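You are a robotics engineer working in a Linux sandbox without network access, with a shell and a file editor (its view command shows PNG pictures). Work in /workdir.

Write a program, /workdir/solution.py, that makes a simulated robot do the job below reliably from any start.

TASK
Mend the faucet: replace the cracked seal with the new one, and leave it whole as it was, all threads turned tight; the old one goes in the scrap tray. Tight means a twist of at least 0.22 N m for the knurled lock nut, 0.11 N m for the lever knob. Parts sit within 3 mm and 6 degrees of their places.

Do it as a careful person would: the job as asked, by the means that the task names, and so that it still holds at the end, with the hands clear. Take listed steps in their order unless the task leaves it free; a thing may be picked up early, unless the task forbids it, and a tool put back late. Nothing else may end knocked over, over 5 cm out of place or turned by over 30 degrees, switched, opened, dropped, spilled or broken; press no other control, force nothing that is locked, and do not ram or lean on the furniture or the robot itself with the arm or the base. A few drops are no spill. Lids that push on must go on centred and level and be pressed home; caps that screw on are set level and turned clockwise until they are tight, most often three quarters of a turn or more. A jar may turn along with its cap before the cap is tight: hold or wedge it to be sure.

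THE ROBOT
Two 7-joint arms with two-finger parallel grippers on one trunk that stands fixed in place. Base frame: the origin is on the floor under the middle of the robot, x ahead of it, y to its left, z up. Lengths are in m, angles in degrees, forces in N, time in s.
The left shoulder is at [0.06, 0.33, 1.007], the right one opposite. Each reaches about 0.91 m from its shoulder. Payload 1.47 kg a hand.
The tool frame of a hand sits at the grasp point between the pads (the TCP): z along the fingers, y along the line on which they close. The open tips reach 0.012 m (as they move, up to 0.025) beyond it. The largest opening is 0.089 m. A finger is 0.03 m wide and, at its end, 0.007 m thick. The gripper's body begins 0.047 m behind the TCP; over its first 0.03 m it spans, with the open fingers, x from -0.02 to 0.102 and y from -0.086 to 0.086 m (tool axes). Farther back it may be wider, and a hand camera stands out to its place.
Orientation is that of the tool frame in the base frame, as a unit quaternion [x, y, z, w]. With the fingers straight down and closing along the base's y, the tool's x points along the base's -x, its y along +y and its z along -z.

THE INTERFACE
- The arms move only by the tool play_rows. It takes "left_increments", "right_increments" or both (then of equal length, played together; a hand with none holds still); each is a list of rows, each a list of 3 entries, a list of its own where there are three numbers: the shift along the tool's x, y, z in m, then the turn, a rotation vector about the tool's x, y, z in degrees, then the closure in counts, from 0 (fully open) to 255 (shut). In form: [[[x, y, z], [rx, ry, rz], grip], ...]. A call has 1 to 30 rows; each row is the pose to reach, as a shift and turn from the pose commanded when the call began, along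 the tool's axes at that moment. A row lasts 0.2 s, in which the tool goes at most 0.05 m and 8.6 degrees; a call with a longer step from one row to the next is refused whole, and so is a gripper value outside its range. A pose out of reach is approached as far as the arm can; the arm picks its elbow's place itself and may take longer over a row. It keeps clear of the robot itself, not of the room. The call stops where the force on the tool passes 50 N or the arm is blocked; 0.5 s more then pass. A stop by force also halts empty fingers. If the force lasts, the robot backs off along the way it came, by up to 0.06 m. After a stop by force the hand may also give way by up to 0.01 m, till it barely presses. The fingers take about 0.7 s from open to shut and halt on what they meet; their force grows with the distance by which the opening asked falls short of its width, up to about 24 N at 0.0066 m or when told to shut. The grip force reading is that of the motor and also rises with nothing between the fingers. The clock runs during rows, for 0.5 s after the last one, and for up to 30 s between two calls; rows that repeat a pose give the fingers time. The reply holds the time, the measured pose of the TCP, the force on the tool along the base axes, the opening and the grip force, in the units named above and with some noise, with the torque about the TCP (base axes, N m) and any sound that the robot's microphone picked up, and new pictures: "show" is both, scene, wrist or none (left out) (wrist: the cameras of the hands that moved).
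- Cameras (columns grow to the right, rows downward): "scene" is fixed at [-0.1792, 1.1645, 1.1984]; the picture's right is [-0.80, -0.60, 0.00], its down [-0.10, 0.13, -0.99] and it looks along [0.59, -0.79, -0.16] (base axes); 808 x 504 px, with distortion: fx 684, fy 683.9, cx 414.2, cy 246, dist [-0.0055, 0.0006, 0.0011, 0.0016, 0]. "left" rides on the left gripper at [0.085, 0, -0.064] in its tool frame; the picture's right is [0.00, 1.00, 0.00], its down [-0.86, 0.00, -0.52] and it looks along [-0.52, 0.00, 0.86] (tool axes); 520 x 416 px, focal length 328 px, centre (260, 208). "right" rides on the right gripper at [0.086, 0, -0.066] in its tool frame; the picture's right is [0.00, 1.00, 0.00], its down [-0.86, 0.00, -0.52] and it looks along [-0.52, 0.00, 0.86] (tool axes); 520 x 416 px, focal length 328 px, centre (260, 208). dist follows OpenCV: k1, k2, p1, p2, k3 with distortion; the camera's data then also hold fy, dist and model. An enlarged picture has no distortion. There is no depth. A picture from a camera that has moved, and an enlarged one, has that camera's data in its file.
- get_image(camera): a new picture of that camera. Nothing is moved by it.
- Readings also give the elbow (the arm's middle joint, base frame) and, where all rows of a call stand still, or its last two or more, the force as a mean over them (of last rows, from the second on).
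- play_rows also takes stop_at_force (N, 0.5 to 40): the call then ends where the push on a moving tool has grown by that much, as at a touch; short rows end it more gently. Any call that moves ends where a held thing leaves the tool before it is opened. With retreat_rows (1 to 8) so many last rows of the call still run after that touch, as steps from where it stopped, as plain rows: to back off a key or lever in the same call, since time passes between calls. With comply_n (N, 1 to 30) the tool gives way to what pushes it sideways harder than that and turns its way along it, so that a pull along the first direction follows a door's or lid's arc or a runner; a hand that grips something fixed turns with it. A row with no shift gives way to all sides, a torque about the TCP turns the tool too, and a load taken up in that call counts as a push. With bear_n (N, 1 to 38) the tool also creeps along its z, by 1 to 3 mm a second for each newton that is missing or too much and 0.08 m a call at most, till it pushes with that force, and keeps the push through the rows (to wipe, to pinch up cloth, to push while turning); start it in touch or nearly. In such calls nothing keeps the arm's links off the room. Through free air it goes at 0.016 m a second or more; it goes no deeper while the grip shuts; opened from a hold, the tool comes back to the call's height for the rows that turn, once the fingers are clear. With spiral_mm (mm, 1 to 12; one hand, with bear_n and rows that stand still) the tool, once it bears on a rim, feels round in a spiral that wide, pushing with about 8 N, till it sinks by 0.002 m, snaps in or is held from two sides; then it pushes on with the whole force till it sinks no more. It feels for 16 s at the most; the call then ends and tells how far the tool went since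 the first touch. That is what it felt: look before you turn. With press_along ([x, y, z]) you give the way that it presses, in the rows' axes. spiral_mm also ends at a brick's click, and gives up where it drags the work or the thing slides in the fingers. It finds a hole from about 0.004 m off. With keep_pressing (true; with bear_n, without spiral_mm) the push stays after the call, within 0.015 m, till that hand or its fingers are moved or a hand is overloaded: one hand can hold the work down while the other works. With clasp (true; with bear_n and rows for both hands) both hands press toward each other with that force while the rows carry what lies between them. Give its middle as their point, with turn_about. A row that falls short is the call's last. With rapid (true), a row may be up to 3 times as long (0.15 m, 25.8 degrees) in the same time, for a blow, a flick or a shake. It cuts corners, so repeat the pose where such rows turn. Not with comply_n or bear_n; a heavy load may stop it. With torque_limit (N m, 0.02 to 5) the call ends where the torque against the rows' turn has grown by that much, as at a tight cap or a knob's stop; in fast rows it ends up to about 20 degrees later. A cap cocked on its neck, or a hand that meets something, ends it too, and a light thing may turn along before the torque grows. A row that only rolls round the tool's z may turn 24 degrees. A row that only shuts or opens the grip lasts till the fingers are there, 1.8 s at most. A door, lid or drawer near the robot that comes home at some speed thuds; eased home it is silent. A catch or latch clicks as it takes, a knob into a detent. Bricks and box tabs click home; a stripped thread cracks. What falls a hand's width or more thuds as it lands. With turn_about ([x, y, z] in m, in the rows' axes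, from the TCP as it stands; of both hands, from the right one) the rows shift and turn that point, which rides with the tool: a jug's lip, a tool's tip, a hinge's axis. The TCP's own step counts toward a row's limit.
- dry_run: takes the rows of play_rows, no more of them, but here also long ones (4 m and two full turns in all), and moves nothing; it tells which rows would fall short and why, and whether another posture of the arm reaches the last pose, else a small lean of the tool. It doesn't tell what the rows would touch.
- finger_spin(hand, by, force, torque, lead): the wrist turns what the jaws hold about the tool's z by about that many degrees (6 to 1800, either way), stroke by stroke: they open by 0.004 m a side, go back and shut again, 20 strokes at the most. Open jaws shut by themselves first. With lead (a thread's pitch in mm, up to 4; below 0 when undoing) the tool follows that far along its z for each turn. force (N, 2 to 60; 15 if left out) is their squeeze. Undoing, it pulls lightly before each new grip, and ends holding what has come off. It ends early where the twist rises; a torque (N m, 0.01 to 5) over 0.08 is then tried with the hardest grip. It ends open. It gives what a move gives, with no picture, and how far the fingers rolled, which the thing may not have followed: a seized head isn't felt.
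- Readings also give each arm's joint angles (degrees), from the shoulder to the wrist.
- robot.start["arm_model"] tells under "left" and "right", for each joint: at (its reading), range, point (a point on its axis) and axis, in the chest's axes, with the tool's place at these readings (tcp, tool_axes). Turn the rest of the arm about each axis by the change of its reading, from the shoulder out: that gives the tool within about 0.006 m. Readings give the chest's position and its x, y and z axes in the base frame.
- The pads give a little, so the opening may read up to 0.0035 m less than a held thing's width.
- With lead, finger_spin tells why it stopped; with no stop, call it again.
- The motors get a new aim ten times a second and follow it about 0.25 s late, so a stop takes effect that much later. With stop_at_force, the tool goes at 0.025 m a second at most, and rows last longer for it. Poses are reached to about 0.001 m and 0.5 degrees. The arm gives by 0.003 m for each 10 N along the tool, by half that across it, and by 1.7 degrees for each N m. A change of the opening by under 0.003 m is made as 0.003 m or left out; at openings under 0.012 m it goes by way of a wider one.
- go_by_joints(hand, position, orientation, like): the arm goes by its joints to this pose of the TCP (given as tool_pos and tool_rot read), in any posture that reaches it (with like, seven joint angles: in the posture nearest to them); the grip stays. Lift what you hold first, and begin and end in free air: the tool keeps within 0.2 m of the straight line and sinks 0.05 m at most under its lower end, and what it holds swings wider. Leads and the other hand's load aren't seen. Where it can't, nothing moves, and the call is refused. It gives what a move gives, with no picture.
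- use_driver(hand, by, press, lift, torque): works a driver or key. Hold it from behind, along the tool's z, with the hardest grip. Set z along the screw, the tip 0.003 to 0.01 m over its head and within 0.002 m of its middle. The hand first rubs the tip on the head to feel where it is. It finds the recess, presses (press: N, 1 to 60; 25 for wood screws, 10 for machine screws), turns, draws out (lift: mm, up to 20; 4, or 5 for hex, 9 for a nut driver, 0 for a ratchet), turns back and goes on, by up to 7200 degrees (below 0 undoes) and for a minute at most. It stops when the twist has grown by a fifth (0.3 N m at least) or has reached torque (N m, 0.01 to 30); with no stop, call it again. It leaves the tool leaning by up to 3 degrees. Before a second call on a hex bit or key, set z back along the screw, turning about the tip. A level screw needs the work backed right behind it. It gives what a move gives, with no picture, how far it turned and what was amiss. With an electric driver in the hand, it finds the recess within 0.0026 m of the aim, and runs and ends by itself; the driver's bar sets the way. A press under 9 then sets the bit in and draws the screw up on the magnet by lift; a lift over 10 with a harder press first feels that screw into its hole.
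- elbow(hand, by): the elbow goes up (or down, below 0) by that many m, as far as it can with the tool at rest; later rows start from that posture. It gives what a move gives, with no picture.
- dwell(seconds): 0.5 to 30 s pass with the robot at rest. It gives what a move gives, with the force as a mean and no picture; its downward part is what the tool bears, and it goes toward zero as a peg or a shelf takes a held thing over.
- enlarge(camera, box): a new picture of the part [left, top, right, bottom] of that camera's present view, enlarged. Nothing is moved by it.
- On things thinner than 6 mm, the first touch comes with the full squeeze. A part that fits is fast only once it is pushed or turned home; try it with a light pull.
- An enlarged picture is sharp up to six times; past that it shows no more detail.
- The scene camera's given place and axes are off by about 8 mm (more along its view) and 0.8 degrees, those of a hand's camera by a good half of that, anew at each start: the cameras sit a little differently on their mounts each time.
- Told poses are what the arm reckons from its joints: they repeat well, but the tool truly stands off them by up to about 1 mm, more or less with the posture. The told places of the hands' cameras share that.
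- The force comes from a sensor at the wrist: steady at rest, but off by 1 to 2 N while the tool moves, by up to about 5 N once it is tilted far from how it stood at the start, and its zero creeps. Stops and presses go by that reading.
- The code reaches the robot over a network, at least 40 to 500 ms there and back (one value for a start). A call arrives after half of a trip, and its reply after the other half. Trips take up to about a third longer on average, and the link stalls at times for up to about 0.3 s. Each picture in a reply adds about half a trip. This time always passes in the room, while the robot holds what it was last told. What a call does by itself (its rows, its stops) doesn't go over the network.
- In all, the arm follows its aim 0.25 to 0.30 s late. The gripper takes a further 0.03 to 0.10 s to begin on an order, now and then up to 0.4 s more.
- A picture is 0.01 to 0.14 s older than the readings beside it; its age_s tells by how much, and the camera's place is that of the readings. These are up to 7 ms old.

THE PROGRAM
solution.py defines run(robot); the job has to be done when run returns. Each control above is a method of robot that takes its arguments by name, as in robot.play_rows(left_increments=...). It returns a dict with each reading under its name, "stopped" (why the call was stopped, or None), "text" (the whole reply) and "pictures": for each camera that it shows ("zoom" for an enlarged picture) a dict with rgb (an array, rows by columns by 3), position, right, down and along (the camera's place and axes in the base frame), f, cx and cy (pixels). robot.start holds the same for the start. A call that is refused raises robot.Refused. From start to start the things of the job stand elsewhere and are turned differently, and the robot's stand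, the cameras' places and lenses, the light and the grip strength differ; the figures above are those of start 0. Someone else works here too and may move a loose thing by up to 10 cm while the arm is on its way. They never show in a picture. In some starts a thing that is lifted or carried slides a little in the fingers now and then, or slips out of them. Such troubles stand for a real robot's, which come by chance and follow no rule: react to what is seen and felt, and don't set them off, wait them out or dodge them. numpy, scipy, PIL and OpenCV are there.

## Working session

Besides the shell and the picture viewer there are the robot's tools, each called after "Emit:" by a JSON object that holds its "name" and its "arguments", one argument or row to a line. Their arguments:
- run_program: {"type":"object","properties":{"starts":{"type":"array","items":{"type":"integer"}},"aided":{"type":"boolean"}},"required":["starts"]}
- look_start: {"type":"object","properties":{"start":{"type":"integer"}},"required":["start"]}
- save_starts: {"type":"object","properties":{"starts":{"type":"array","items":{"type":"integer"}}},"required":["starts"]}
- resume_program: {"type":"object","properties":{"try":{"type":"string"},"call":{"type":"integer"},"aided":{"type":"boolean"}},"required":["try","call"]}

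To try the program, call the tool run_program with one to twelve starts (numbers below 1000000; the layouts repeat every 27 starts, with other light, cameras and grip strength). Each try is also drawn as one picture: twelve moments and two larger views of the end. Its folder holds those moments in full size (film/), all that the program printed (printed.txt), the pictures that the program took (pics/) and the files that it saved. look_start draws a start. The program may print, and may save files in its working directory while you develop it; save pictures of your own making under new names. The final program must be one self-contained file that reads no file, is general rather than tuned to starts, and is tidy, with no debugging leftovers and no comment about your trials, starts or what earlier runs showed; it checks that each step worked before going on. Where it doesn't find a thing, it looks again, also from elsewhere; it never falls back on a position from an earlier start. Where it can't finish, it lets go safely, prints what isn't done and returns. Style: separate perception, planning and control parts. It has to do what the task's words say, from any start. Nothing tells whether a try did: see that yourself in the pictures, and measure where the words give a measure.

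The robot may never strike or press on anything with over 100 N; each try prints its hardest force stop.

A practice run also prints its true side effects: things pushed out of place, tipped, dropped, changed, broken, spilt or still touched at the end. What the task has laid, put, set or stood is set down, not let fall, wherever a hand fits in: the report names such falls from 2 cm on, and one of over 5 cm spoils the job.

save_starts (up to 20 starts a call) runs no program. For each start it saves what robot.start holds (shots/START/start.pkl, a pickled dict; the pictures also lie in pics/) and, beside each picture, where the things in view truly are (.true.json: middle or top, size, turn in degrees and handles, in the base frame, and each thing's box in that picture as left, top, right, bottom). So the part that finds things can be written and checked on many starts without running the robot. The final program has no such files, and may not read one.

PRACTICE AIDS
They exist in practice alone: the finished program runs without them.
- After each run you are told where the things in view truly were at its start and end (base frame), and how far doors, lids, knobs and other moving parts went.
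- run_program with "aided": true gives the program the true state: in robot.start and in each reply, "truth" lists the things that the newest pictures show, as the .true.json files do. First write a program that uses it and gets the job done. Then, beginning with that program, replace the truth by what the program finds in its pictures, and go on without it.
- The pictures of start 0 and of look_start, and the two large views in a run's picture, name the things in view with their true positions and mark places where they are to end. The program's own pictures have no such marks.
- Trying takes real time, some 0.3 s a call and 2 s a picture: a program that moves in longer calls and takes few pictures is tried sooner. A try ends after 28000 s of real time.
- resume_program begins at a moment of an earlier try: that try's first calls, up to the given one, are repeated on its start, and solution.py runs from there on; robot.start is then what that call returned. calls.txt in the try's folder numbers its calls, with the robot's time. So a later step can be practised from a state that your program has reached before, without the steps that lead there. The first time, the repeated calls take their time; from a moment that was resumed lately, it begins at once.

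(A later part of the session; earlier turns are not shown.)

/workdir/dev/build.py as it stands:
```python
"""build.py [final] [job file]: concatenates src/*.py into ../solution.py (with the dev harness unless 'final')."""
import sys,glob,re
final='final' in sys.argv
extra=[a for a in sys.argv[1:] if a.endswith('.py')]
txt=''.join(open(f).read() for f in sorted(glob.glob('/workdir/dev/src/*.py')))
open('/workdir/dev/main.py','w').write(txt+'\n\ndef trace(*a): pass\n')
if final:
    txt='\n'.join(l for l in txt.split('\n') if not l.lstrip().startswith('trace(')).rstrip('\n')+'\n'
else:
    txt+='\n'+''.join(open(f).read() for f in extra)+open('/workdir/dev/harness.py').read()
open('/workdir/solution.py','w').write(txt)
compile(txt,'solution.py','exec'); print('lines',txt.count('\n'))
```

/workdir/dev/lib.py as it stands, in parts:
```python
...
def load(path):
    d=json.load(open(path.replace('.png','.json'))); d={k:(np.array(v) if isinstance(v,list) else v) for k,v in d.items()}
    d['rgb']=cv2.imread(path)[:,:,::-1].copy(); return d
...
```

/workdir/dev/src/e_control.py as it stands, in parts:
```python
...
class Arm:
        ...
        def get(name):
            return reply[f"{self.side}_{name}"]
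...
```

```bash
cd /workdir/dev; tail -c +29001 src/f_job.py
```

```text
_ in range(4)):
            raise Failure("the cracked seal does not come off")
        for _ in range(4):
            goal = need(self.planner.over_tray(hand.hold.pose.origin), "the scrap tray is out of reach")
            hand.go(goal.shifted(UP * 0.13))
            tray = find_tray(arm.look(), bench.foot[2])
            if tray and span(tray.origin, bench.tray.origin) < 0.008:
                break
            bench.tray = tray or hand.find_tray()
        arm.move(goal.shifted(UP * 0.04))
        arm.feel(goal.shifted(-UP * 0.012), 2, 0.003)
        trace('in tray', (arm.pose.origin - goal.origin) * 1000, arm.width)
        hand.release(0.056)
        arm.rise_to(goal.origin[2] + 0.08)
        view = arm.look_at(bench.tray.origin, 0.07)
        find_lying(view, OLD_SEAL, bench.tray.shifted(UP * TRAY_FLOOR), 0.028)

    def fit_new_seal(self):
        arm, hand, bench = self.arm, self.hand, self.bench
        yaw = need(self.planner.steep_yaw(), "the hand cannot get at the seal's seat")
        forward = heading(yaw)
        arm.jaws(0.062)
        foot = self.steep_approach(yaw)
        arm.rise_to(self.clear + 0.03)
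        arm.move(tool_pose(arm.aim.origin + UP * 0.01, yaw, 30))
        pose = hand.fetch(NEW_SEAL, upright(at_height(bench.foot, self.clear + 0.004), yaw))
        arm.feel(hand.hold.tool_at(Pose(bench.foot + UP * (SHOULDER + 0.004), pose.axes)), 3, 0.004)
        trace('new seal at thread', arm.pose.origin, arm.width, arm.stop_reason[:20])
        self.cock_on_shoulder(forward)
        seat = Pose(foot + UP * NEW_SEAL.seat)
        seated = grip_pose(NEW_SEAL, seat.origin, yaw, STEEP, lift=-0.001)
        middle, axes = seated.to_local(seat.origin + UP * 0.0045), tool_axes(yaw, 48)
        arm.feel(Pose(foot + 0.0015 * forward + UP * (SHOULDER - 0.003) - axes @ middle, axes), 8, 0.004)
        if not hand.close_on(NEW_SEAL, seat):
            raise Failure("the new seal is not where it was hung")
        hand.hold.pose = seated.inverse() * upright(seat.origin, yaw)
        arm.feel_along(UP * 0.006, 5, 0.002)
        arm.feel(seated.shifted(UP * (SHOULDER + 0.005 - NEW_SEAL.seat)), 6, 0.002)
        for offset in search_pattern(0.001):
            fit = hand.measure(0.005, 8)
            goal = seated.shifted(turn("z", yaw) @ offset)
            arm.feel(goal.shifted(UP * (SHOULDER + 0.003 - NEW_SEAL.seat)), 4, 0.001)
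            arm.feel(goal.shifted(-UP * 0.004), 3, 0.003)
            trace('new seal down', offset, (arm.pose.origin - seated.origin) * 1000)
            if arm.pose.origin[2] < seated.origin[2] + 0.01:
                break
            arm.rise_to(seated.origin[2] + SHOULDER + 0.003 - NEW_SEAL.seat)
        hand.release(0.062)
        arm.move(arm.aim.shifted(UP * 0.03 - 0.03 * forward))
        arm.rise_to(self.clear + 0.03)
        arm.move(tool_pose(arm.aim.origin + UP * 0.01, yaw, 30))
        self.over_post()
        self.height_on_post(NEW_SEAL, -0.004, 0.02)

    # ---- building up

    def lower_onto_post(self, part, pose, rest):
        """Lowers the held part until it rests no more than `rest` over its seat, feeling round if it catches."""
        arm, hand = self.arm, self.hand
        seat = self.bench.seat(part).origin
        for offset in search_pattern(0.0008):
            goal = hand.hold.tool_at(Pose(seat + offset, pose.axes))
            arm.move(Pose(at_height(goal.origin, arm.aim.origin[2]), goal.axes))
            arm.feel(goal.shifted(-UP * 0.003), 3.5, 0.0025)
            height = arm.pose.origin[2] - goal.origin[2]
            trace('lowered', part.name, offset * 1000, height * 1000, arm.force)
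            if hand.has_dropped():
                return False
            if height < rest:
                return True
            arm.rise_to(arm.aim.origin[2] + 0.003)
        return False

    def twist(self, part):
        """Turns the part a little tighter if need be. Returns the twist that it then bears."""
        arm, hand, seat = self.arm, self.hand, self.bench.seat(part)
        arm.move(grip_pose(part, seat.origin, self.outward + 45))
        arm.rest()
        zero = arm.torque[2]
        if not hand.close_on(part, seat):
            raise Failure(f"the {part.name} cannot be gripped")
        twist = 0.0
        for _ in range(60):
            arm.roll(0.7 if twist > 0.3 * part.twist else 2.5)
            arm.rest()
            twist = arm.torque[2] - zero
            trace('twist', twist, tool_angles(arm.pose.axes)[0])
            if twist > 1.5 * part.twist or wrap(arm.aim.yaw - self.outward) < -110:
                break
        hand.release()
        return twist

    def screw_down(self, part, height):
        """Screws on the part, which is `height` over its seat, until it is tight."""
        arm, hand, seat = self.arm, self.hand, self.bench.seat(part)
        hand.hold = None
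        for _ in range(14):
            rolled = arm.spin(360, part.pitch, 1.3 * part.twist)
            height = max(0.0, height - rolled / 360 * part.pitch)
            trace('spin', rolled, height * 1000, arm.pose.origin, arm.joints[6], arm.stop_reason)
            arm.jaws(part.width + 0.013)
            arm.move(grip_pose(part, seat.origin + UP * height, self.outward + 60))
            if arm.stop_reason or rolled < 340:
                break
        if self.twist(part) < 1.2 * part.twist:
            raise Failure(f"the {part.name} does not get tight")

    def put_back(self, part):
        arm, hand, bench = self.arm, self.hand, self.bench
        thread = {NUT: 0.009, KNOB: 0.0058}.get(part, 0.0)
        for _ in range(4):
            yaw = bench.lever_yaw if part is LEVER else self.outward + 60 * bool(part.pitch)
            pose = hand.fetch(part, upright(at_height(bench.foot, self.clear), yaw))
            if self.lower_onto_post(part, pose, thread + 0.002):
                break
            arm.rise_to(self.clear + 0.03)
            hand.set_down()
        else:
            raise Failure(f"the {part.name} does not go on")
        if part.pitch:
            self.screw_down(part, thread)
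        else:
            hand.release()
        bench.places[part] = bench.seat(part)
        self.over_post(yaw if part is LEVER else None)
        self.height_on_post(part, -0.003, 0.01)
        if part is NUT:
            trace('spout error', self.spout_error())


def run(robot):
    steps, done = [("find the faucet",)], 0
    try:
        repair = Repair(*Survey(robot).run())
        steps = repair.steps()
        for name, step, *arguments in steps:
            trace('=====', name)
            step(*arguments)
            done += 1
        print("The faucet is mended.")
    except (Failure, robot.Refused) as trouble:
        print(f"Stopped: {trouble}. Not done: " + "; ".join(step[0] for step in steps[done:]) + ".")
```

```bash
cd /workdir/dev; python3 build.py; cat off.py mont.py; ls ../runs | tail -5
```

```text
lines 1851
"""offline helpers"""
import main,pickle,glob,json,re
from main import *
from mont import mont
np.set_printoptions(precision=4,suppress=True,linewidth=200,legacy='1.25')
def verbose(on=True): main.trace=(lambda *a: print('   ',*[f'{x:.4g}' if isinstance(x,float) else x for x in a])) if on else (lambda *a:None)
def pic(path):
    d=json.load(open(path.replace('.png','.json'))); d['rgb']=cv2.imread(path)[:,:,::-1].copy(); return d
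def camera_of(start):
    d=pickle.load(open(f'/workdir/shots/{start}/start.pkl','rb'))
    return HandCamera(d['pictures']['left'],Pose(d['left_tool_pos'],Rotation.from_quat(d['left_tool_rot']).as_matrix()))
def draw(view,items,bodies=(),zoom=1):
    im=np.ascontiguousarray(cv2.resize(view.rgb[:,:,::-1].astype(np.uint8),None,fx=zoom,fy=zoom,interpolation=cv2.INTER_CUBIC))
    for shape,pose,*col in items:
        P,D=shape.edges(pose.to_local(view.pose.origin)); W=pose.to_world(P); ok=~hidden(view,W,[(shape,pose),*bodies])
        for u in (view.project(W[ok])+.5)*zoom-.5: cv2.circle(im,(int(u[0]*16),int(u[1]*16)),16,col[0] if col else (0,255,0),-1,cv2.LINE_AA,4)
    return im
def rim_map(items,rs,zs,arc=None):
    """items: (view,pose); mean edge support of circles (r,z) in mm"""
    M=np.zeros((len(zs),len(rs))); a=np.linspace(0,360,120,endpoint=False)
    for v,pose in items:
        aa=a if arc is None else azimuth(pose.to_local(v.pose.origin))+np.linspace(*arc,60)
        for i,r in enumerate(rs):
            M[:,i]+=edge_support(v,r/1000*heading(aa),heading(aa+90),pose,np.array([slide(pose.axes[:,2]*z/1000) for z in zs]),1,.12)
    return M/len(items)
def rim_peaks(M,rs,zs,n=10):
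    pk=np.argwhere(ndimage.maximum_filter(M,7)==M); pk=sorted(pk,key=lambda p:-M[tuple(p)])[:n]
    return [(round(float(rs[j]),1),round(float(zs[i]),1),round(float(M[i,j]),2)) for i,j in pk]
import sys, cv2, numpy as np
def mont(files, out, cols=3, w=None, labels=True):
    ims=[cv2.imread(f) if isinstance(f,str) else f for f in files]
    if w is None: w=max(i.shape[1] for i in ims)
    ims=[cv2.resize(i,(w,int(i.shape[0]*w/i.shape[1])),interpolation=cv2.INTER_AREA if w<i.shape[1] else cv2.INTER_CUBIC) for i in ims]
    h=max(i.shape[0] for i in ims)
    rows=(len(ims)+cols-1)//cols
    M=np.zeros((rows*h,cols*w,3),np.uint8)
    for k,i in enumerate(ims):
        if labels and isinstance(files[k],str): cv2.putText(i,files[k][-34:],(3,14),0,0.45,(0,255,255),1)
        M[(k//cols)*h:(k//cols)*h+i.shape[0],(k%cols)*w:(k%cols+1)*w]=i
    cv2.imwrite(out,M)
if __name__=='__main__':
    mont(sys.argv[4:],sys.argv[1],int(sys.argv[2]),int(sys.argv[3]))
036_start6
036_start7
037_start3
037_start6
037_start7
```

Emit:
{"name": "run_program", "arguments": {
  "starts": [6],
  "aided": true
}}

```text
start 6: the program ran to its end; ended at 459 s after 200 calls; force stops 0; side effects: none; picture: runs/038_start6/film.png
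truly, at the start (base frame, m): new seal middle [0.603, 0.048, 0.744], turned -57.0 degrees; swivel spout middle [0.641, 0.238, 0.868], turned -70.0 degrees; blue top seal middle [0.67, 0.16, 0.871], turned -90.0 degrees; glide ring middle [0.67, 0.16, 0.88], turned -90.0 degrees; dome cover middle [0.67, 0.16, 0.905], turned -90.0 degrees; faucet lever middle [0.67, 0.129, 0.923], turned -90.0 degrees; knurled lock nut middle [0.67, 0.16, 0.891], turned -90.0 degrees; lever knob middle [0.67, 0.16, 0.943], turned -90.0 degrees; cracked seal middle [0.67, 0.16, 0.812], turned -90.0 degrees; scrap tray top [0.612, -0.07, 0.743], turned -13.0 degrees
truly, at the end (base frame, m): new seal middle [0.603, 0.048, 0.744], turned -57.0 degrees; swivel spout middle [0.641, 0.238, 0.868], turned -70.0 degrees; blue top seal middle [0.67, 0.16, 0.871], turned -90.0 degrees; glide ring middle [0.67, 0.16, 0.88], turned -90.0 degrees; dome cover middle [0.67, 0.16, 0.905], turned -90.0 degrees; faucet lever middle [0.508, 0.048, 0.751], turned -47.0 degrees; knurled lock nut middle [0.67, 0.16, 0.891], turned -90.0 degrees; lever knob middle [0.519, 0.152, 0.75], turned 174.0 degrees; cracked seal middle [0.67, 0.16, 0.812], turned -90.0 degrees; scrap tray top [0.612, -0.07, 0.743], turned -13.0 degrees; scrap tray middle [0.612, -0.07, 0.754], turned -13.0 degrees; faucet leaflet middle [0.922, -0.03, 0.873], turned -93.0 degrees; cabinet floor panel middle [0.605, -0.572, 0.749], turned -90.0 degrees; leg socket middle [0.51, -0.347, 0.762], turned 0.0 degrees
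Stopped: the dome cover does not come off. Not done: take off the dome cover; take off the knurled lock nut; take off the glide ring; set the spout and its top seal on the peg; put the cracked seal in the scrap tray; fit the new seal; put back the spout and its top seal; put back the glide ring; put back the knurled lock nut; put back the dome cover; put back the faucet lever; put back the lever knob.
calls 200 pics 23 sim 458.4 real 487 cpu 5
```

```bash
cd /workdir/runs/038_start6; cat trace.txt | cut -c1-230; ls pics | head -60
```

```text
      TRUE new seal [0.603 0.048 0.744] yaw -57.0 tilt 0
      TRUE swivel spout [0.641 0.238 0.868] yaw -70.0 tilt 0
      TRUE blue top seal [0.67  0.16  0.871] yaw -90.0 tilt 0
      TRUE glide ring [0.67 0.16 0.88] yaw -90.0 tilt 0
      TRUE dome cover [0.67  0.16  0.905] yaw -90.0 tilt 0
      TRUE faucet lever [0.67  0.129 0.923] yaw -90.0 tilt 0
      TRUE knurled lock nut [0.67  0.16  0.891] yaw -90.0 tilt 0
      TRUE lever knob [0.67  0.16  0.943] yaw -90.0 tilt 0
      TRUE cracked seal [0.67  0.16  0.812] yaw -90.0 tilt 0
[6 12s] dot score 0.3482
[6 12s] dot fit 0.7238 0.9435
      TRUE scrap tray [ 0.612 -0.07   0.754] yaw -13.0 tilt 0
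      TRUE faucet leaflet [ 0.922 -0.03   0.873] yaw -93.0 tilt 0
[9 17s] dot score 0.3202
[9 17s] dot fit 0.7214 0.981
[12 25s] dot score 0.3167
[12 25s] dot fit 0.7815 1.037
[15 32s] dot score 0.1339
[15 32s] dot fit 0.7195 1.063
[18 39s] dot score 0.317
[18 39s] dot fit 0.7167 1.019
[21 46s] dot score 0.2721
[21 46s] dot fit 0.7327 1.003
[22 48s] mount [-0.4504 -2.75   -1.4805] [-0.0569 -0.127   0.1728] dot [0.6699 0.1605 0.955 ] res [ 0.2  0.2 -0.1 -0.1 -0.   0.3  0.1 -0.3 -0.1  0.  -0.  -0.1]
      STOP[25] stopped in row 22 (left hand): the force on the tool changed by as much as was asked; the commanded pose now lies on the row's line, as far along as t
[27 65s] mount [-0.183  -2.7135  0.0632] [-0.0613 -0.3197  0.2036] dot [0.6699 0.1605 0.9538] res [ 0.2  0.5 -0.2 -0.  -0.   0.2  0.1 -0.3 -0.1 -0.1 -0.  -0. ]
[29 67s] yaws -90.03 0.365 109.9 0.6986 -88.77 0.5732 [0.3681 0.1093 0.    ]
[37 83s] tray (121.25645446777344, 113.2408447265625) <[ 0.6173 -0.0746  0.7402] yaw 77.5 lean 0.0> 0.4997
[37 83s] lying new seal <[0.6047 0.0482 0.7402] yaw 0.0 lean 0.0> 0.7193 True [-0.1889 -0.1033 -1.229 ]
[37 83s] ===== take off the lever knob
[43 96s] at [0.6697 0.1608 0.9945] [-105.5    0.     0.3] [ 27.5  34.4 -18.8  66.4  10.8  80.5 -95.5]
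[46 102s] grip lever knob 0.0265 [-0.1  0.1  0.4]
      STOP[48] stopped in row 6 (left hand): the force on the tool changed by as much as was asked; the commanded pose now lies on the row's line, as far along as th
[52 120s] grip lever knob 0.0265 [ 0.6  0.  -0.2]
      STOP[54] stopped in row 6 (left hand): the force on the tool changed by as much as was asked; the commanded pose now lies on the row's line, as far along as th
[58 138s] grip lever knob 0.0265 [-1.4  0.4 -0.2]
      STOP[60] stopped in row 6 (left hand): the force on the tool changed by as much as was asked; the commanded pose now lies on the row's line, as far along as th
[64 156s] grip lever knob 0.0265 [-1.  -0.3  0.1]
      STOP[66] stopped in row 6 (left hand): the force on the tool changed by as much as was asked; the commanded pose now lies on the row's line, as far along as th
[70 174s] grip lever knob 0.0265 [ 1.4 -0.6  0.2]
      STOP[72] stopped in row 6 (left hand): the force on the tool changed by as much as was asked; the commanded pose now lies on the row's line, as far along as th
[76 192s] grip lever knob 0.0265 [ 1.3 -0.1  0.1]
      STOP[78] stopped in row 6 (left hand): the force on the tool changed by as much as was asked; the commanded pose now lies on the row's line, as far along as th
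[82 211s] grip lever knob 0.0265 [ 1.8 -0.7  0.2]
      STOP[84] stopped in row 6 (left hand): the force on the tool changed by as much as was asked; the commanded pose now lies on the row's line, as far along as th
[88 229s] grip lever knob 0.0265 [ 1.5 -0.3  0.5]
      STOP[90] stopped in row 6 (left hand): the force on the tool changed by as much as was asked; the commanded pose now lies on the row's line, as far along as th
[94 247s] grip lever knob 0.0265 [-0.2  0.3 -0.1]
      STOP[96] stopped in row 6 (left hand): the force on the tool changed by as much as was asked; the commanded pose now lies on the row's line, as far along as th
[100 265s] grip lever knob 0.0265 [ 1.4 -0.5  0.2]
      STOP[102] stopped in row 6 (left hand): the force on the tool changed by as much as was asked; the commanded pose now lies on the row's line, as far along as th
[106 284s] grip lever knob 0.0265 [0.2 0.  0.4]
      STOP[108] stopped in row 6 (left hand): the force on the tool changed by as much as was asked; the commanded pose now lies on the row's line, as far along as th
[112 302s] grip lever knob 0.0265 [-0.1 -0.1  0.3]
[114 308s] free after 12
      TRUE lever knob [0.67  0.161 0.954] yaw -90.0 tilt 0
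[115 308s] held lever knob [-0.0006  0.      0.0299] change [ 0.3072  1.3047 -1.0037] [ 1.7 -0.5 -0. ] 0.3545 world <[0.6694 0.1604 0.943 ] yaw 180.0 lean 1.3>
      TRUE lever knob [0.67  0.161 0.965] yaw -90.0 tilt 0
[117 310s] held lever knob [-0.001   0.0001  0.0302] change [ 0.3281  1.7298 -1.2973] [ 2.1 -0.6 -0. ] 0.4318 world <[0.6694 0.1598 0.9537] yaw 180.0 lean 2.0>
[124 327s] at [0.5167 0.1523 0.8435] [-21.3  -0.3  -0.1] [ 48.1  15.2 -27.8 121.6   9.8  45.6  -7.1]
      TRUE lever knob [0.518 0.152 0.825] yaw 174.0 tilt 1
[125 327s] park lever knob <[0.5179 0.1525 0.7402] yaw 84.6 lean 0.0> 0.096
      STOP[127] stopped in row 13 (left hand): the force on the tool changed by as much as was asked; the commanded pose now lies on the row's line, as far along as t
[127 332s] down [ 0.945  -0.3318  0.4   ]
      TRUE lever knob [0.519 0.152 0.75 ] yaw 174.0 tilt 0
[132 339s] lying lever knob <[0.5188 0.1525 0.7402] yaw 84.5 lean 0.0> 0.4759 True [ 0.6452 -0.9752 -0.8228]
[132 339s] ===== take off the faucet lever
[140 356s] at [0.6701 0.1608 0.9946] [-88.9   0.    0.2] [ 28.3  35.  -20.4  65.8  11.7  81.1 -79.3]
[144 363s] grip faucet lever 0.0388 [ 0.1 -0.3  0.4]
[145 363s] held faucet lever [-0.0004  0.0002  0.0275] change [-0.413  -0.3116 -0.531 ] [-0.  -0.2 -0. ] 0.4646 world <[0.6696 0.1609 0.9116] yaw -88.8 lean 0.2>
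      TRUE faucet lever [0.67  0.129 0.965] yaw -90.0 tilt 0
[147 366s] held faucet lever [-0.0008  0.0002  0.0278] change [-0.8226 -0.3096 -0.8611] [0. 0. 0.] 0.4951 world <[0.6696 0.1615 0.953 ] yaw -88.8 lean 0.0>
[153 380s] at [0.4852 0.0725 0.8424] [-46.2  -0.    0.1] [ 49.4  15.4 -18.9 120.5   6.9  45.2 -19.8]
      TRUE faucet lever [0.507 0.049 0.827] yaw -47.0 tilt 0
[154 380s] park faucet lever <[0.4859 0.0725 0.7402] yaw -46.2 lean 0.0> 0
      STOP[156] stopped in row 13 (left hand): the force on the tool changed by as much as was asked; the commanded pose now lies on the row's line, as far along as t
[156 386s] down [ 0.3785 -0.4683  0.1   ]
      TRUE faucet lever [0.508 0.048 0.751] yaw -47.0 tilt 0
[159 389s] lying faucet lever <[0.4859 0.0719 0.7402] yaw -47.4 lean 0.0> 0.544 True [-0.377  -0.1052  0.176 ]
[159 389s] ===== take off the dome cover
[166 404s] at [0.6695 0.1601 0.995 ] [-15.5  -0.1  -0. ] [ 33.1  36.4 -28.5  65.2  16.6  82.2  -8.2]
[169 410s] grip dome cover 0.05 [0.3 0.1 0.3]
[172 415s] at [0.6695 0.1606 0.9948] [-15.5  -0.    0.1] [ 32.3  36.  -27.   65.5  15.6  81.8  -7.8]
      TRUE dome cover [0.67  0.161 0.905] yaw -90.0 tilt 0
[173 415s] on post dome cover [-0.8293  0.3795 -1.3684] 0.464 [-0.3998 -0.1318 -0.4601]
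[174 417s] at [0.6695 0.1604 0.9947] [-15.5  -0.    0.1] [ 32.3  36.  -27.   65.5  15.6  81.8  -7.8]
[177 423s] grip dome cover 0.05 [0.2 0.2 0.4]
[182 431s] at [0.6703 0.1598 0.9944] [-15.5  -0.    0.1] [ 32.7  36.4 -27.7  65.2  16.1  82.   -8. ]
      TRUE dome cover [0.67  0.16  0.905] yaw -90.0 tilt 0
[183 431s] on post dome cover [1.38   0.6519 1.4528] 0.4758 [-0.3892 -0.1276 -0.4851]
[184 433s] at [0.6703 0.1598 0.9944] [-15.5  -0.    0.1] [ 32.7  36.4 -27.7  65.2  16.1  82.   -8. ]
[187 439s] grip dome cover 0.05 [0.3 0.2 0.1]
[191 445s] at [0.6702 0.1599 0.9949] [-15.5  -0.    0.1] [ 33.1  36.4 -28.4  65.2  16.5  82.1  -8.2]
[192 445s] on post dome cover [ 1.38   -0.0797  1.5261] 0.4963 [-0.386  -0.1282 -0.4322]
[193 447s] at [0.6701 0.1599 0.9948] [-15.5  -0.    0.1] [ 33.1  36.5 -28.4  65.2  16.5  82.1  -8.2]
[196 453s] grip dome cover 0.05 [ 0.1 -0.2  0.4]
[199 458s] at [0.6696 0.1608 0.995 ] [-15.4   0.3  -0.2] [ 32.3  35.7 -26.9  66.1  15.7  81.4  -7.9]
[200 458s] on post dome cover [-1.0714  0.5028 -1.1556] 0.4888 [-0.4032 -0.1269 -0.4811]
000_left.json
000_left.png
000_right.json
000_right.png
000_scene.json
000_scene.png
004_left.json
004_left.png
007_zoom.json
007_zoom.png
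011_zoom.json
011_zoom.png
015_zoom.json
015_zoom.png
019_zoom.json
019_zoom.png
023_zoom.json
023_zoom.png
027_zoom.json
027_zoom.png
038_left.json
038_left.png
043_left.json
043_left.png
048_left.json
048_left.png
146_zoom.json
146_zoom.png
148_zoom.json
148_zoom.png
157_left.json
157_left.png
165_zoom.json
165_zoom.png
179_zoom.json
179_zoom.png
181_zoom.json
181_zoom.png
189_left.json
189_left.png
194_zoom.json
194_zoom.png
209_zoom.json
209_zoom.png
220_zoom.json
220_zoom.png
230_zoom.json
230_zoom.png
238_zoom.json
238_zoom.png
```

```bash
cd /workdir; python3 - <<'E'
import pickle
S=pickle.load(open('runs/038_start6/log.pkl','rb'))
for t in S['log'][0][2]['truth']: print(t)
for n,k,r in S['log']:
    for t in r.get('truth') or []:
        if 'tray' in t['name']: last=t
print(last)
E
grep -i -B1 -A3 dome runs/010_start6/printed.txt | cut -c1-200 | head -40; cd dev; python3 mont.py m.png 3 520 ../runs/038_start6/pics/{146,148,165,179,181,194,209}_zoom.png ../runs/038_start6/pics/{157,189}_left.png
```

```text
{'name': 'new seal', 'centre': [0.603, 0.048, 0.744], 'size': [0.051, 0.051, 0.009], 'yaw': -57.0, 'tilt': 0, 'foot_top_z': [0.74, 0.749]}
{'name': 'swivel spout', 'centre': [0.641, 0.238, 0.868], 'size': [0.218, 0.051, 0.102], 'yaw': -70.0, 'tilt': 0, 'foot_top_z': [0.817, 0.919]}
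{'name': 'blue top seal', 'centre': [0.67, 0.16, 0.871], 'size': [0.051, 0.051, 0.009], 'yaw': -90.0, 'tilt': 0, 'foot_top_z': [0.867, 0.876]}
{'name': 'glide ring', 'centre': [0.67, 0.16, 0.88], 'size': [0.053, 0.053, 0.009], 'yaw': -90.0, 'tilt': 0, 'foot_top_z': [0.876, 0.885]}
{'name': 'dome cover', 'centre': [0.67, 0.16, 0.905], 'size': [0.048, 0.048, 0.014], 'yaw': -90.0, 'tilt': 0, 'foot_top_z': [0.898, 0.912]}
{'name': 'faucet lever', 'centre': [0.67, 0.129, 0.923], 'size': [0.102, 0.039, 0.022], 'yaw': -90.0, 'tilt': 0, 'foot_top_z': [0.912, 0.934]}
{'name': 'knurled lock nut', 'centre': [0.67, 0.16, 0.891], 'size': [0.05, 0.05, 0.013], 'yaw': -90.0, 'tilt': 0, 'foot_top_z': [0.885, 0.898]}
{'name': 'lever knob', 'centre': [0.67, 0.16, 0.943], 'size': [0.027, 0.027, 0.021], 'yaw': -90.0, 'tilt': 0, 'foot_top_z': [0.932, 0.953]}
{'name': 'cracked seal', 'centre': [0.67, 0.16, 0.812], 'size': [0.051, 0.051, 0.009], 'yaw': -90.0, 'tilt': 0, 'foot_top_z': [0.808, 0.817]}
{'name': 'scrap tray', 'top': [0.612, -0.07, 0.743], 'size': [0.094, 0.094], 'yaw': -13.0}
{'name': 'scrap tray', 'centre': [0.612, -0.07, 0.754], 'size': [0.11, 0.11, 0.028], 'yaw': -13.0, 'tilt': 0, 'foot_top_z': [0.74, 0.768]}
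  expected 0.7643465767468457
   TRUE dome cover [0.501, 0.179, 0.747] yaw -90.0 tilt 0 [0.74, 0.754]
pull 10 t 367.4 p [0.6699 0.1603 0.9187] zax [ 0.  0. -1.] F [-0.3 -0.1 -1.1] T [0.04 0.07 0.  ] w 0.0504 ff 28.0 stop stopped in row 6 (left hand): the force on the tool changed by as much as was ask
pull 11 t 381.4 p [0.6698 0.1598 0.9192] zax [ 0.    -0.003 -1.   ] F [-1.4 -1.2  0.1] T [-0.03  0.11 -0.02] w 0.0504 ff 27.9 stop stopped in row 5 (left hand): the force on the tool changed by as muc
pull 12 t 395.1 p [0.6697 0.1603 0.9234] zax [-0.001  0.004 -1.   ] F [ 0.5  0.2 -1.2] T [-0.04  0.06 -0.01] w 0.0504 ff 27.9 stop None
```

View /workdir/dev/m.png

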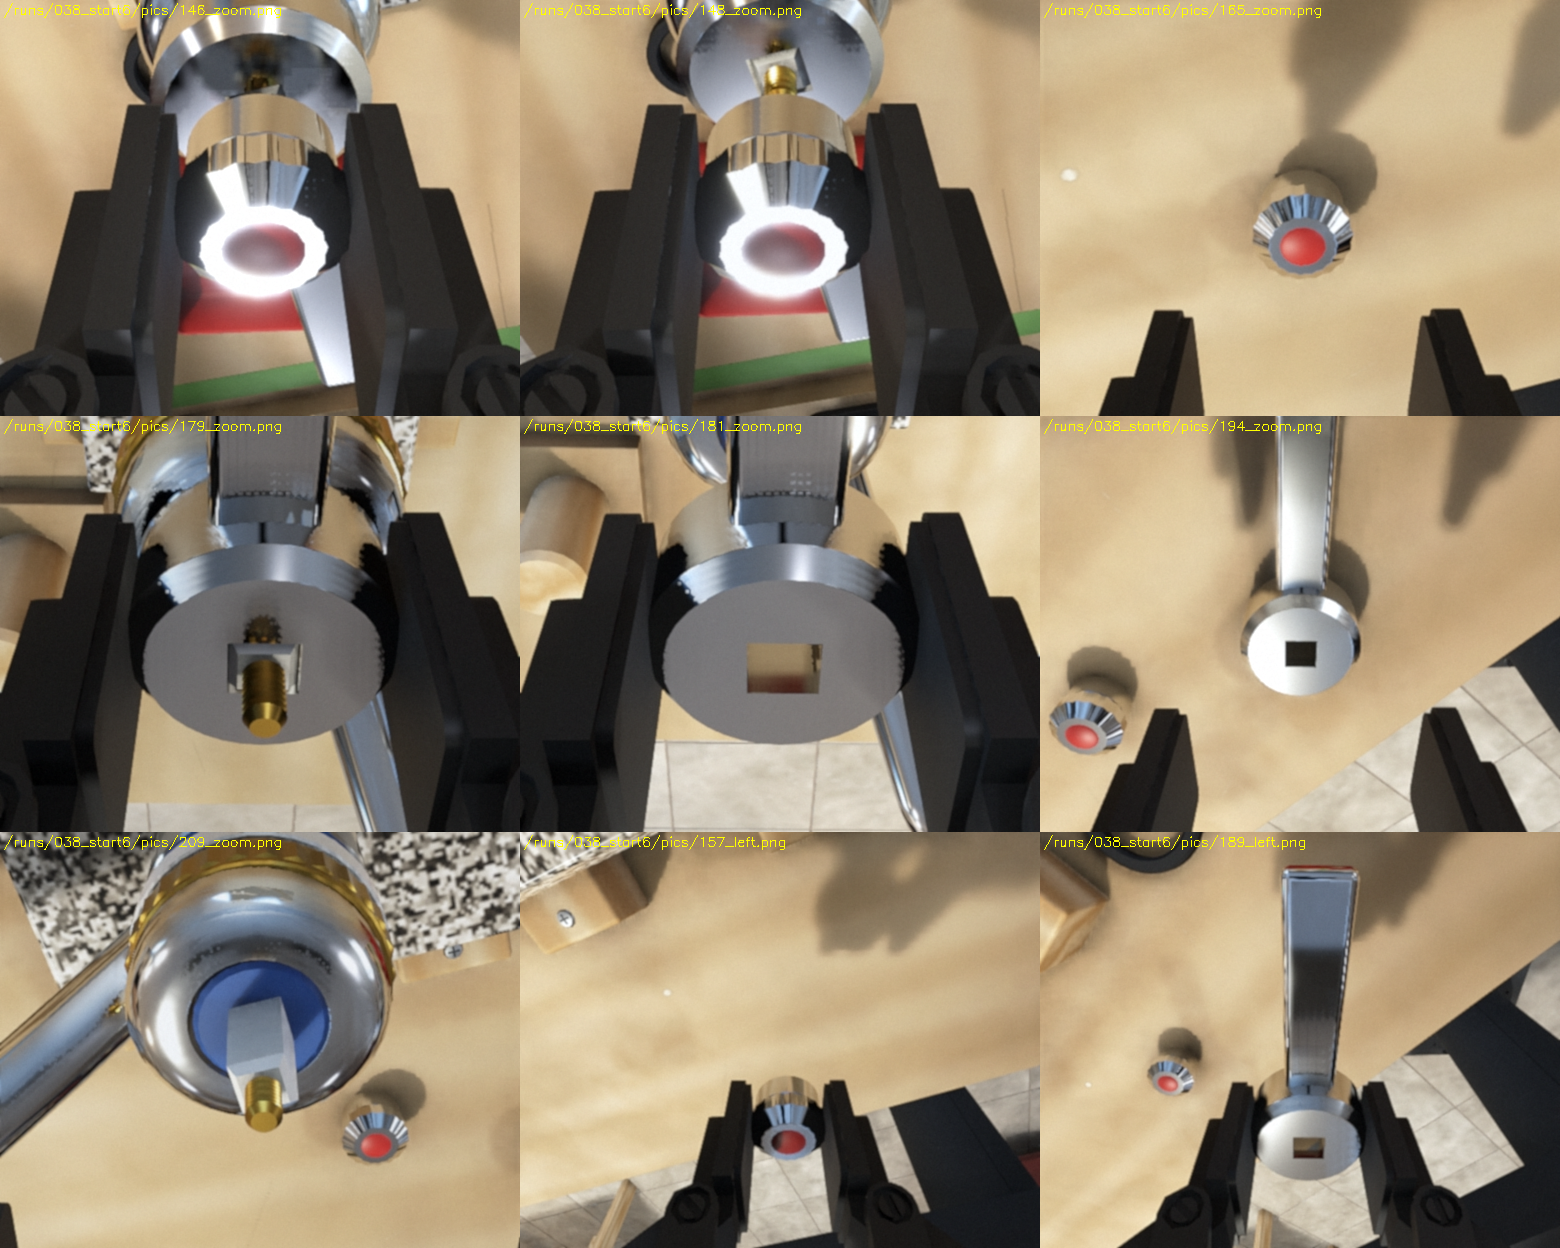

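```bash
cd /workdir; grep -n -E "w 0\.04[5-9]|w 0\.05" runs/010_start6/printed.txt | cut -c1-170 | head -8;  grep -n -E "w 0\.04[5-9]|w 0\.05" runs/035_start6/printed.txt | cut -c1-170 | head; python3 - <<'E'
import pickle
S=pickle.load(open('runs/038_start6/log.pkl','rb'))
for n,k,r in S['log'][167:170]: print(n,r['left_tool_pos'],r['left_gripper_width'])
for n,k,r in S['log'][44:48]: print(n,r['left_tool_pos'],r['left_gripper_width'])
E
```

```text
14:grip t 209.3 p [0.6696 0.1602 0.9222] zax [ 0.     0.002 -1.   ] F [ 0.5 -0.2  0. ] T [ 0.04  0.07 -0.01] w 0.0484 ff 27.7 stop None
15:lift t 213.5 p [0.6697 0.1605 0.9841] zax [ 0.002 -0.    -1.   ] F [0.6 0.  0.1] T [-0.01  0.06 -0.01] w 0.0484 ff 27.6 stop None
16:touch t 224.4 p [0.5004 0.1799 0.7672] zax [-0.006  0.002 -1.   ] F [0.5 0.  0. ] T [ 0.    0.04 -0.01] w 0.0484 ff 27.7 stop stopped in row 5 (left hand): the force o
19:pull 10 t 367.4 p [0.6699 0.1603 0.9187] zax [ 0.  0. -1.] F [-0.3 -0.1 -1.1] T [0.04 0.07 0.  ] w 0.0504 ff 28.0 stop stopped in row 6 (left hand): the force on the t
20:pull 11 t 381.4 p [0.6698 0.1598 0.9192] zax [ 0.    -0.003 -1.   ] F [-1.4 -1.2  0.1] T [-0.03  0.11 -0.02] w 0.0504 ff 27.9 stop stopped in row 5 (left hand): the fo
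21:pull 12 t 395.1 p [0.6697 0.1603 0.9234] zax [-0.001  0.004 -1.   ] F [ 0.5  0.2 -1.2] T [-0.04  0.06 -0.01] w 0.0504 ff 27.9 stop None
23:nut up t 400.2 p [0.6698 0.1606 0.9892] zax [-0.001  0.004 -1.   ] F [ 0.5  0.2 -1.3] T [-0.04  0.08 -0.01] w 0.0504 ff 28.0 stop None
24:touch t 412.6 p [0.5002 0.2597 0.7644] zax [-0.002 -0.    -1.   ] F [0.2 0.2 0.2] T [-0.01 -0.01  0.  ] w 0.0504 ff 27.6 stop stopped in row 7 (left hand): the force o
14:pick t 1009.0 p [0.5015 0.1792 0.7641] zax [-0.002 -0.002 -1.   ] F [-0.1  0.6  0. ] T [-0.13 -0.04 -0.02] w 0.0484 ff 28.0 stop None
15:lifted t 1011.8 p [0.5005 0.1785 0.9997] zax [-0.004  0.006 -1.   ] F [-0.2  0.7 -0.5] T [-0.12 -0.05 -0.01] w 0.0484 ff 27.8 stop None
16:put dome t 1022.7 p [0.6707 0.1607 0.9217] zax [-0.    -0.002 -1.   ] F [-0.1  0.6  0.3] T [-0.12 -0.09 -0.01] w 0.0484 ff 27.7 stop stopped in row 23 (left hand): the
play_rows [0.6701, 0.1609, 0.9396] 0.0608
play_rows [0.6697, 0.1608, 0.9226] 0.0608
play_rows [0.67, 0.1608, 0.9229] 0.05
play_rows [0.67, 0.1604, 0.9855] 0.0405
play_rows [0.67, 0.1601, 0.9616] 0.0405
play_rows [0.67, 0.1603, 0.962] 0.0265
play_rows [0.6699, 0.1604, 0.9624] 0.0265
```

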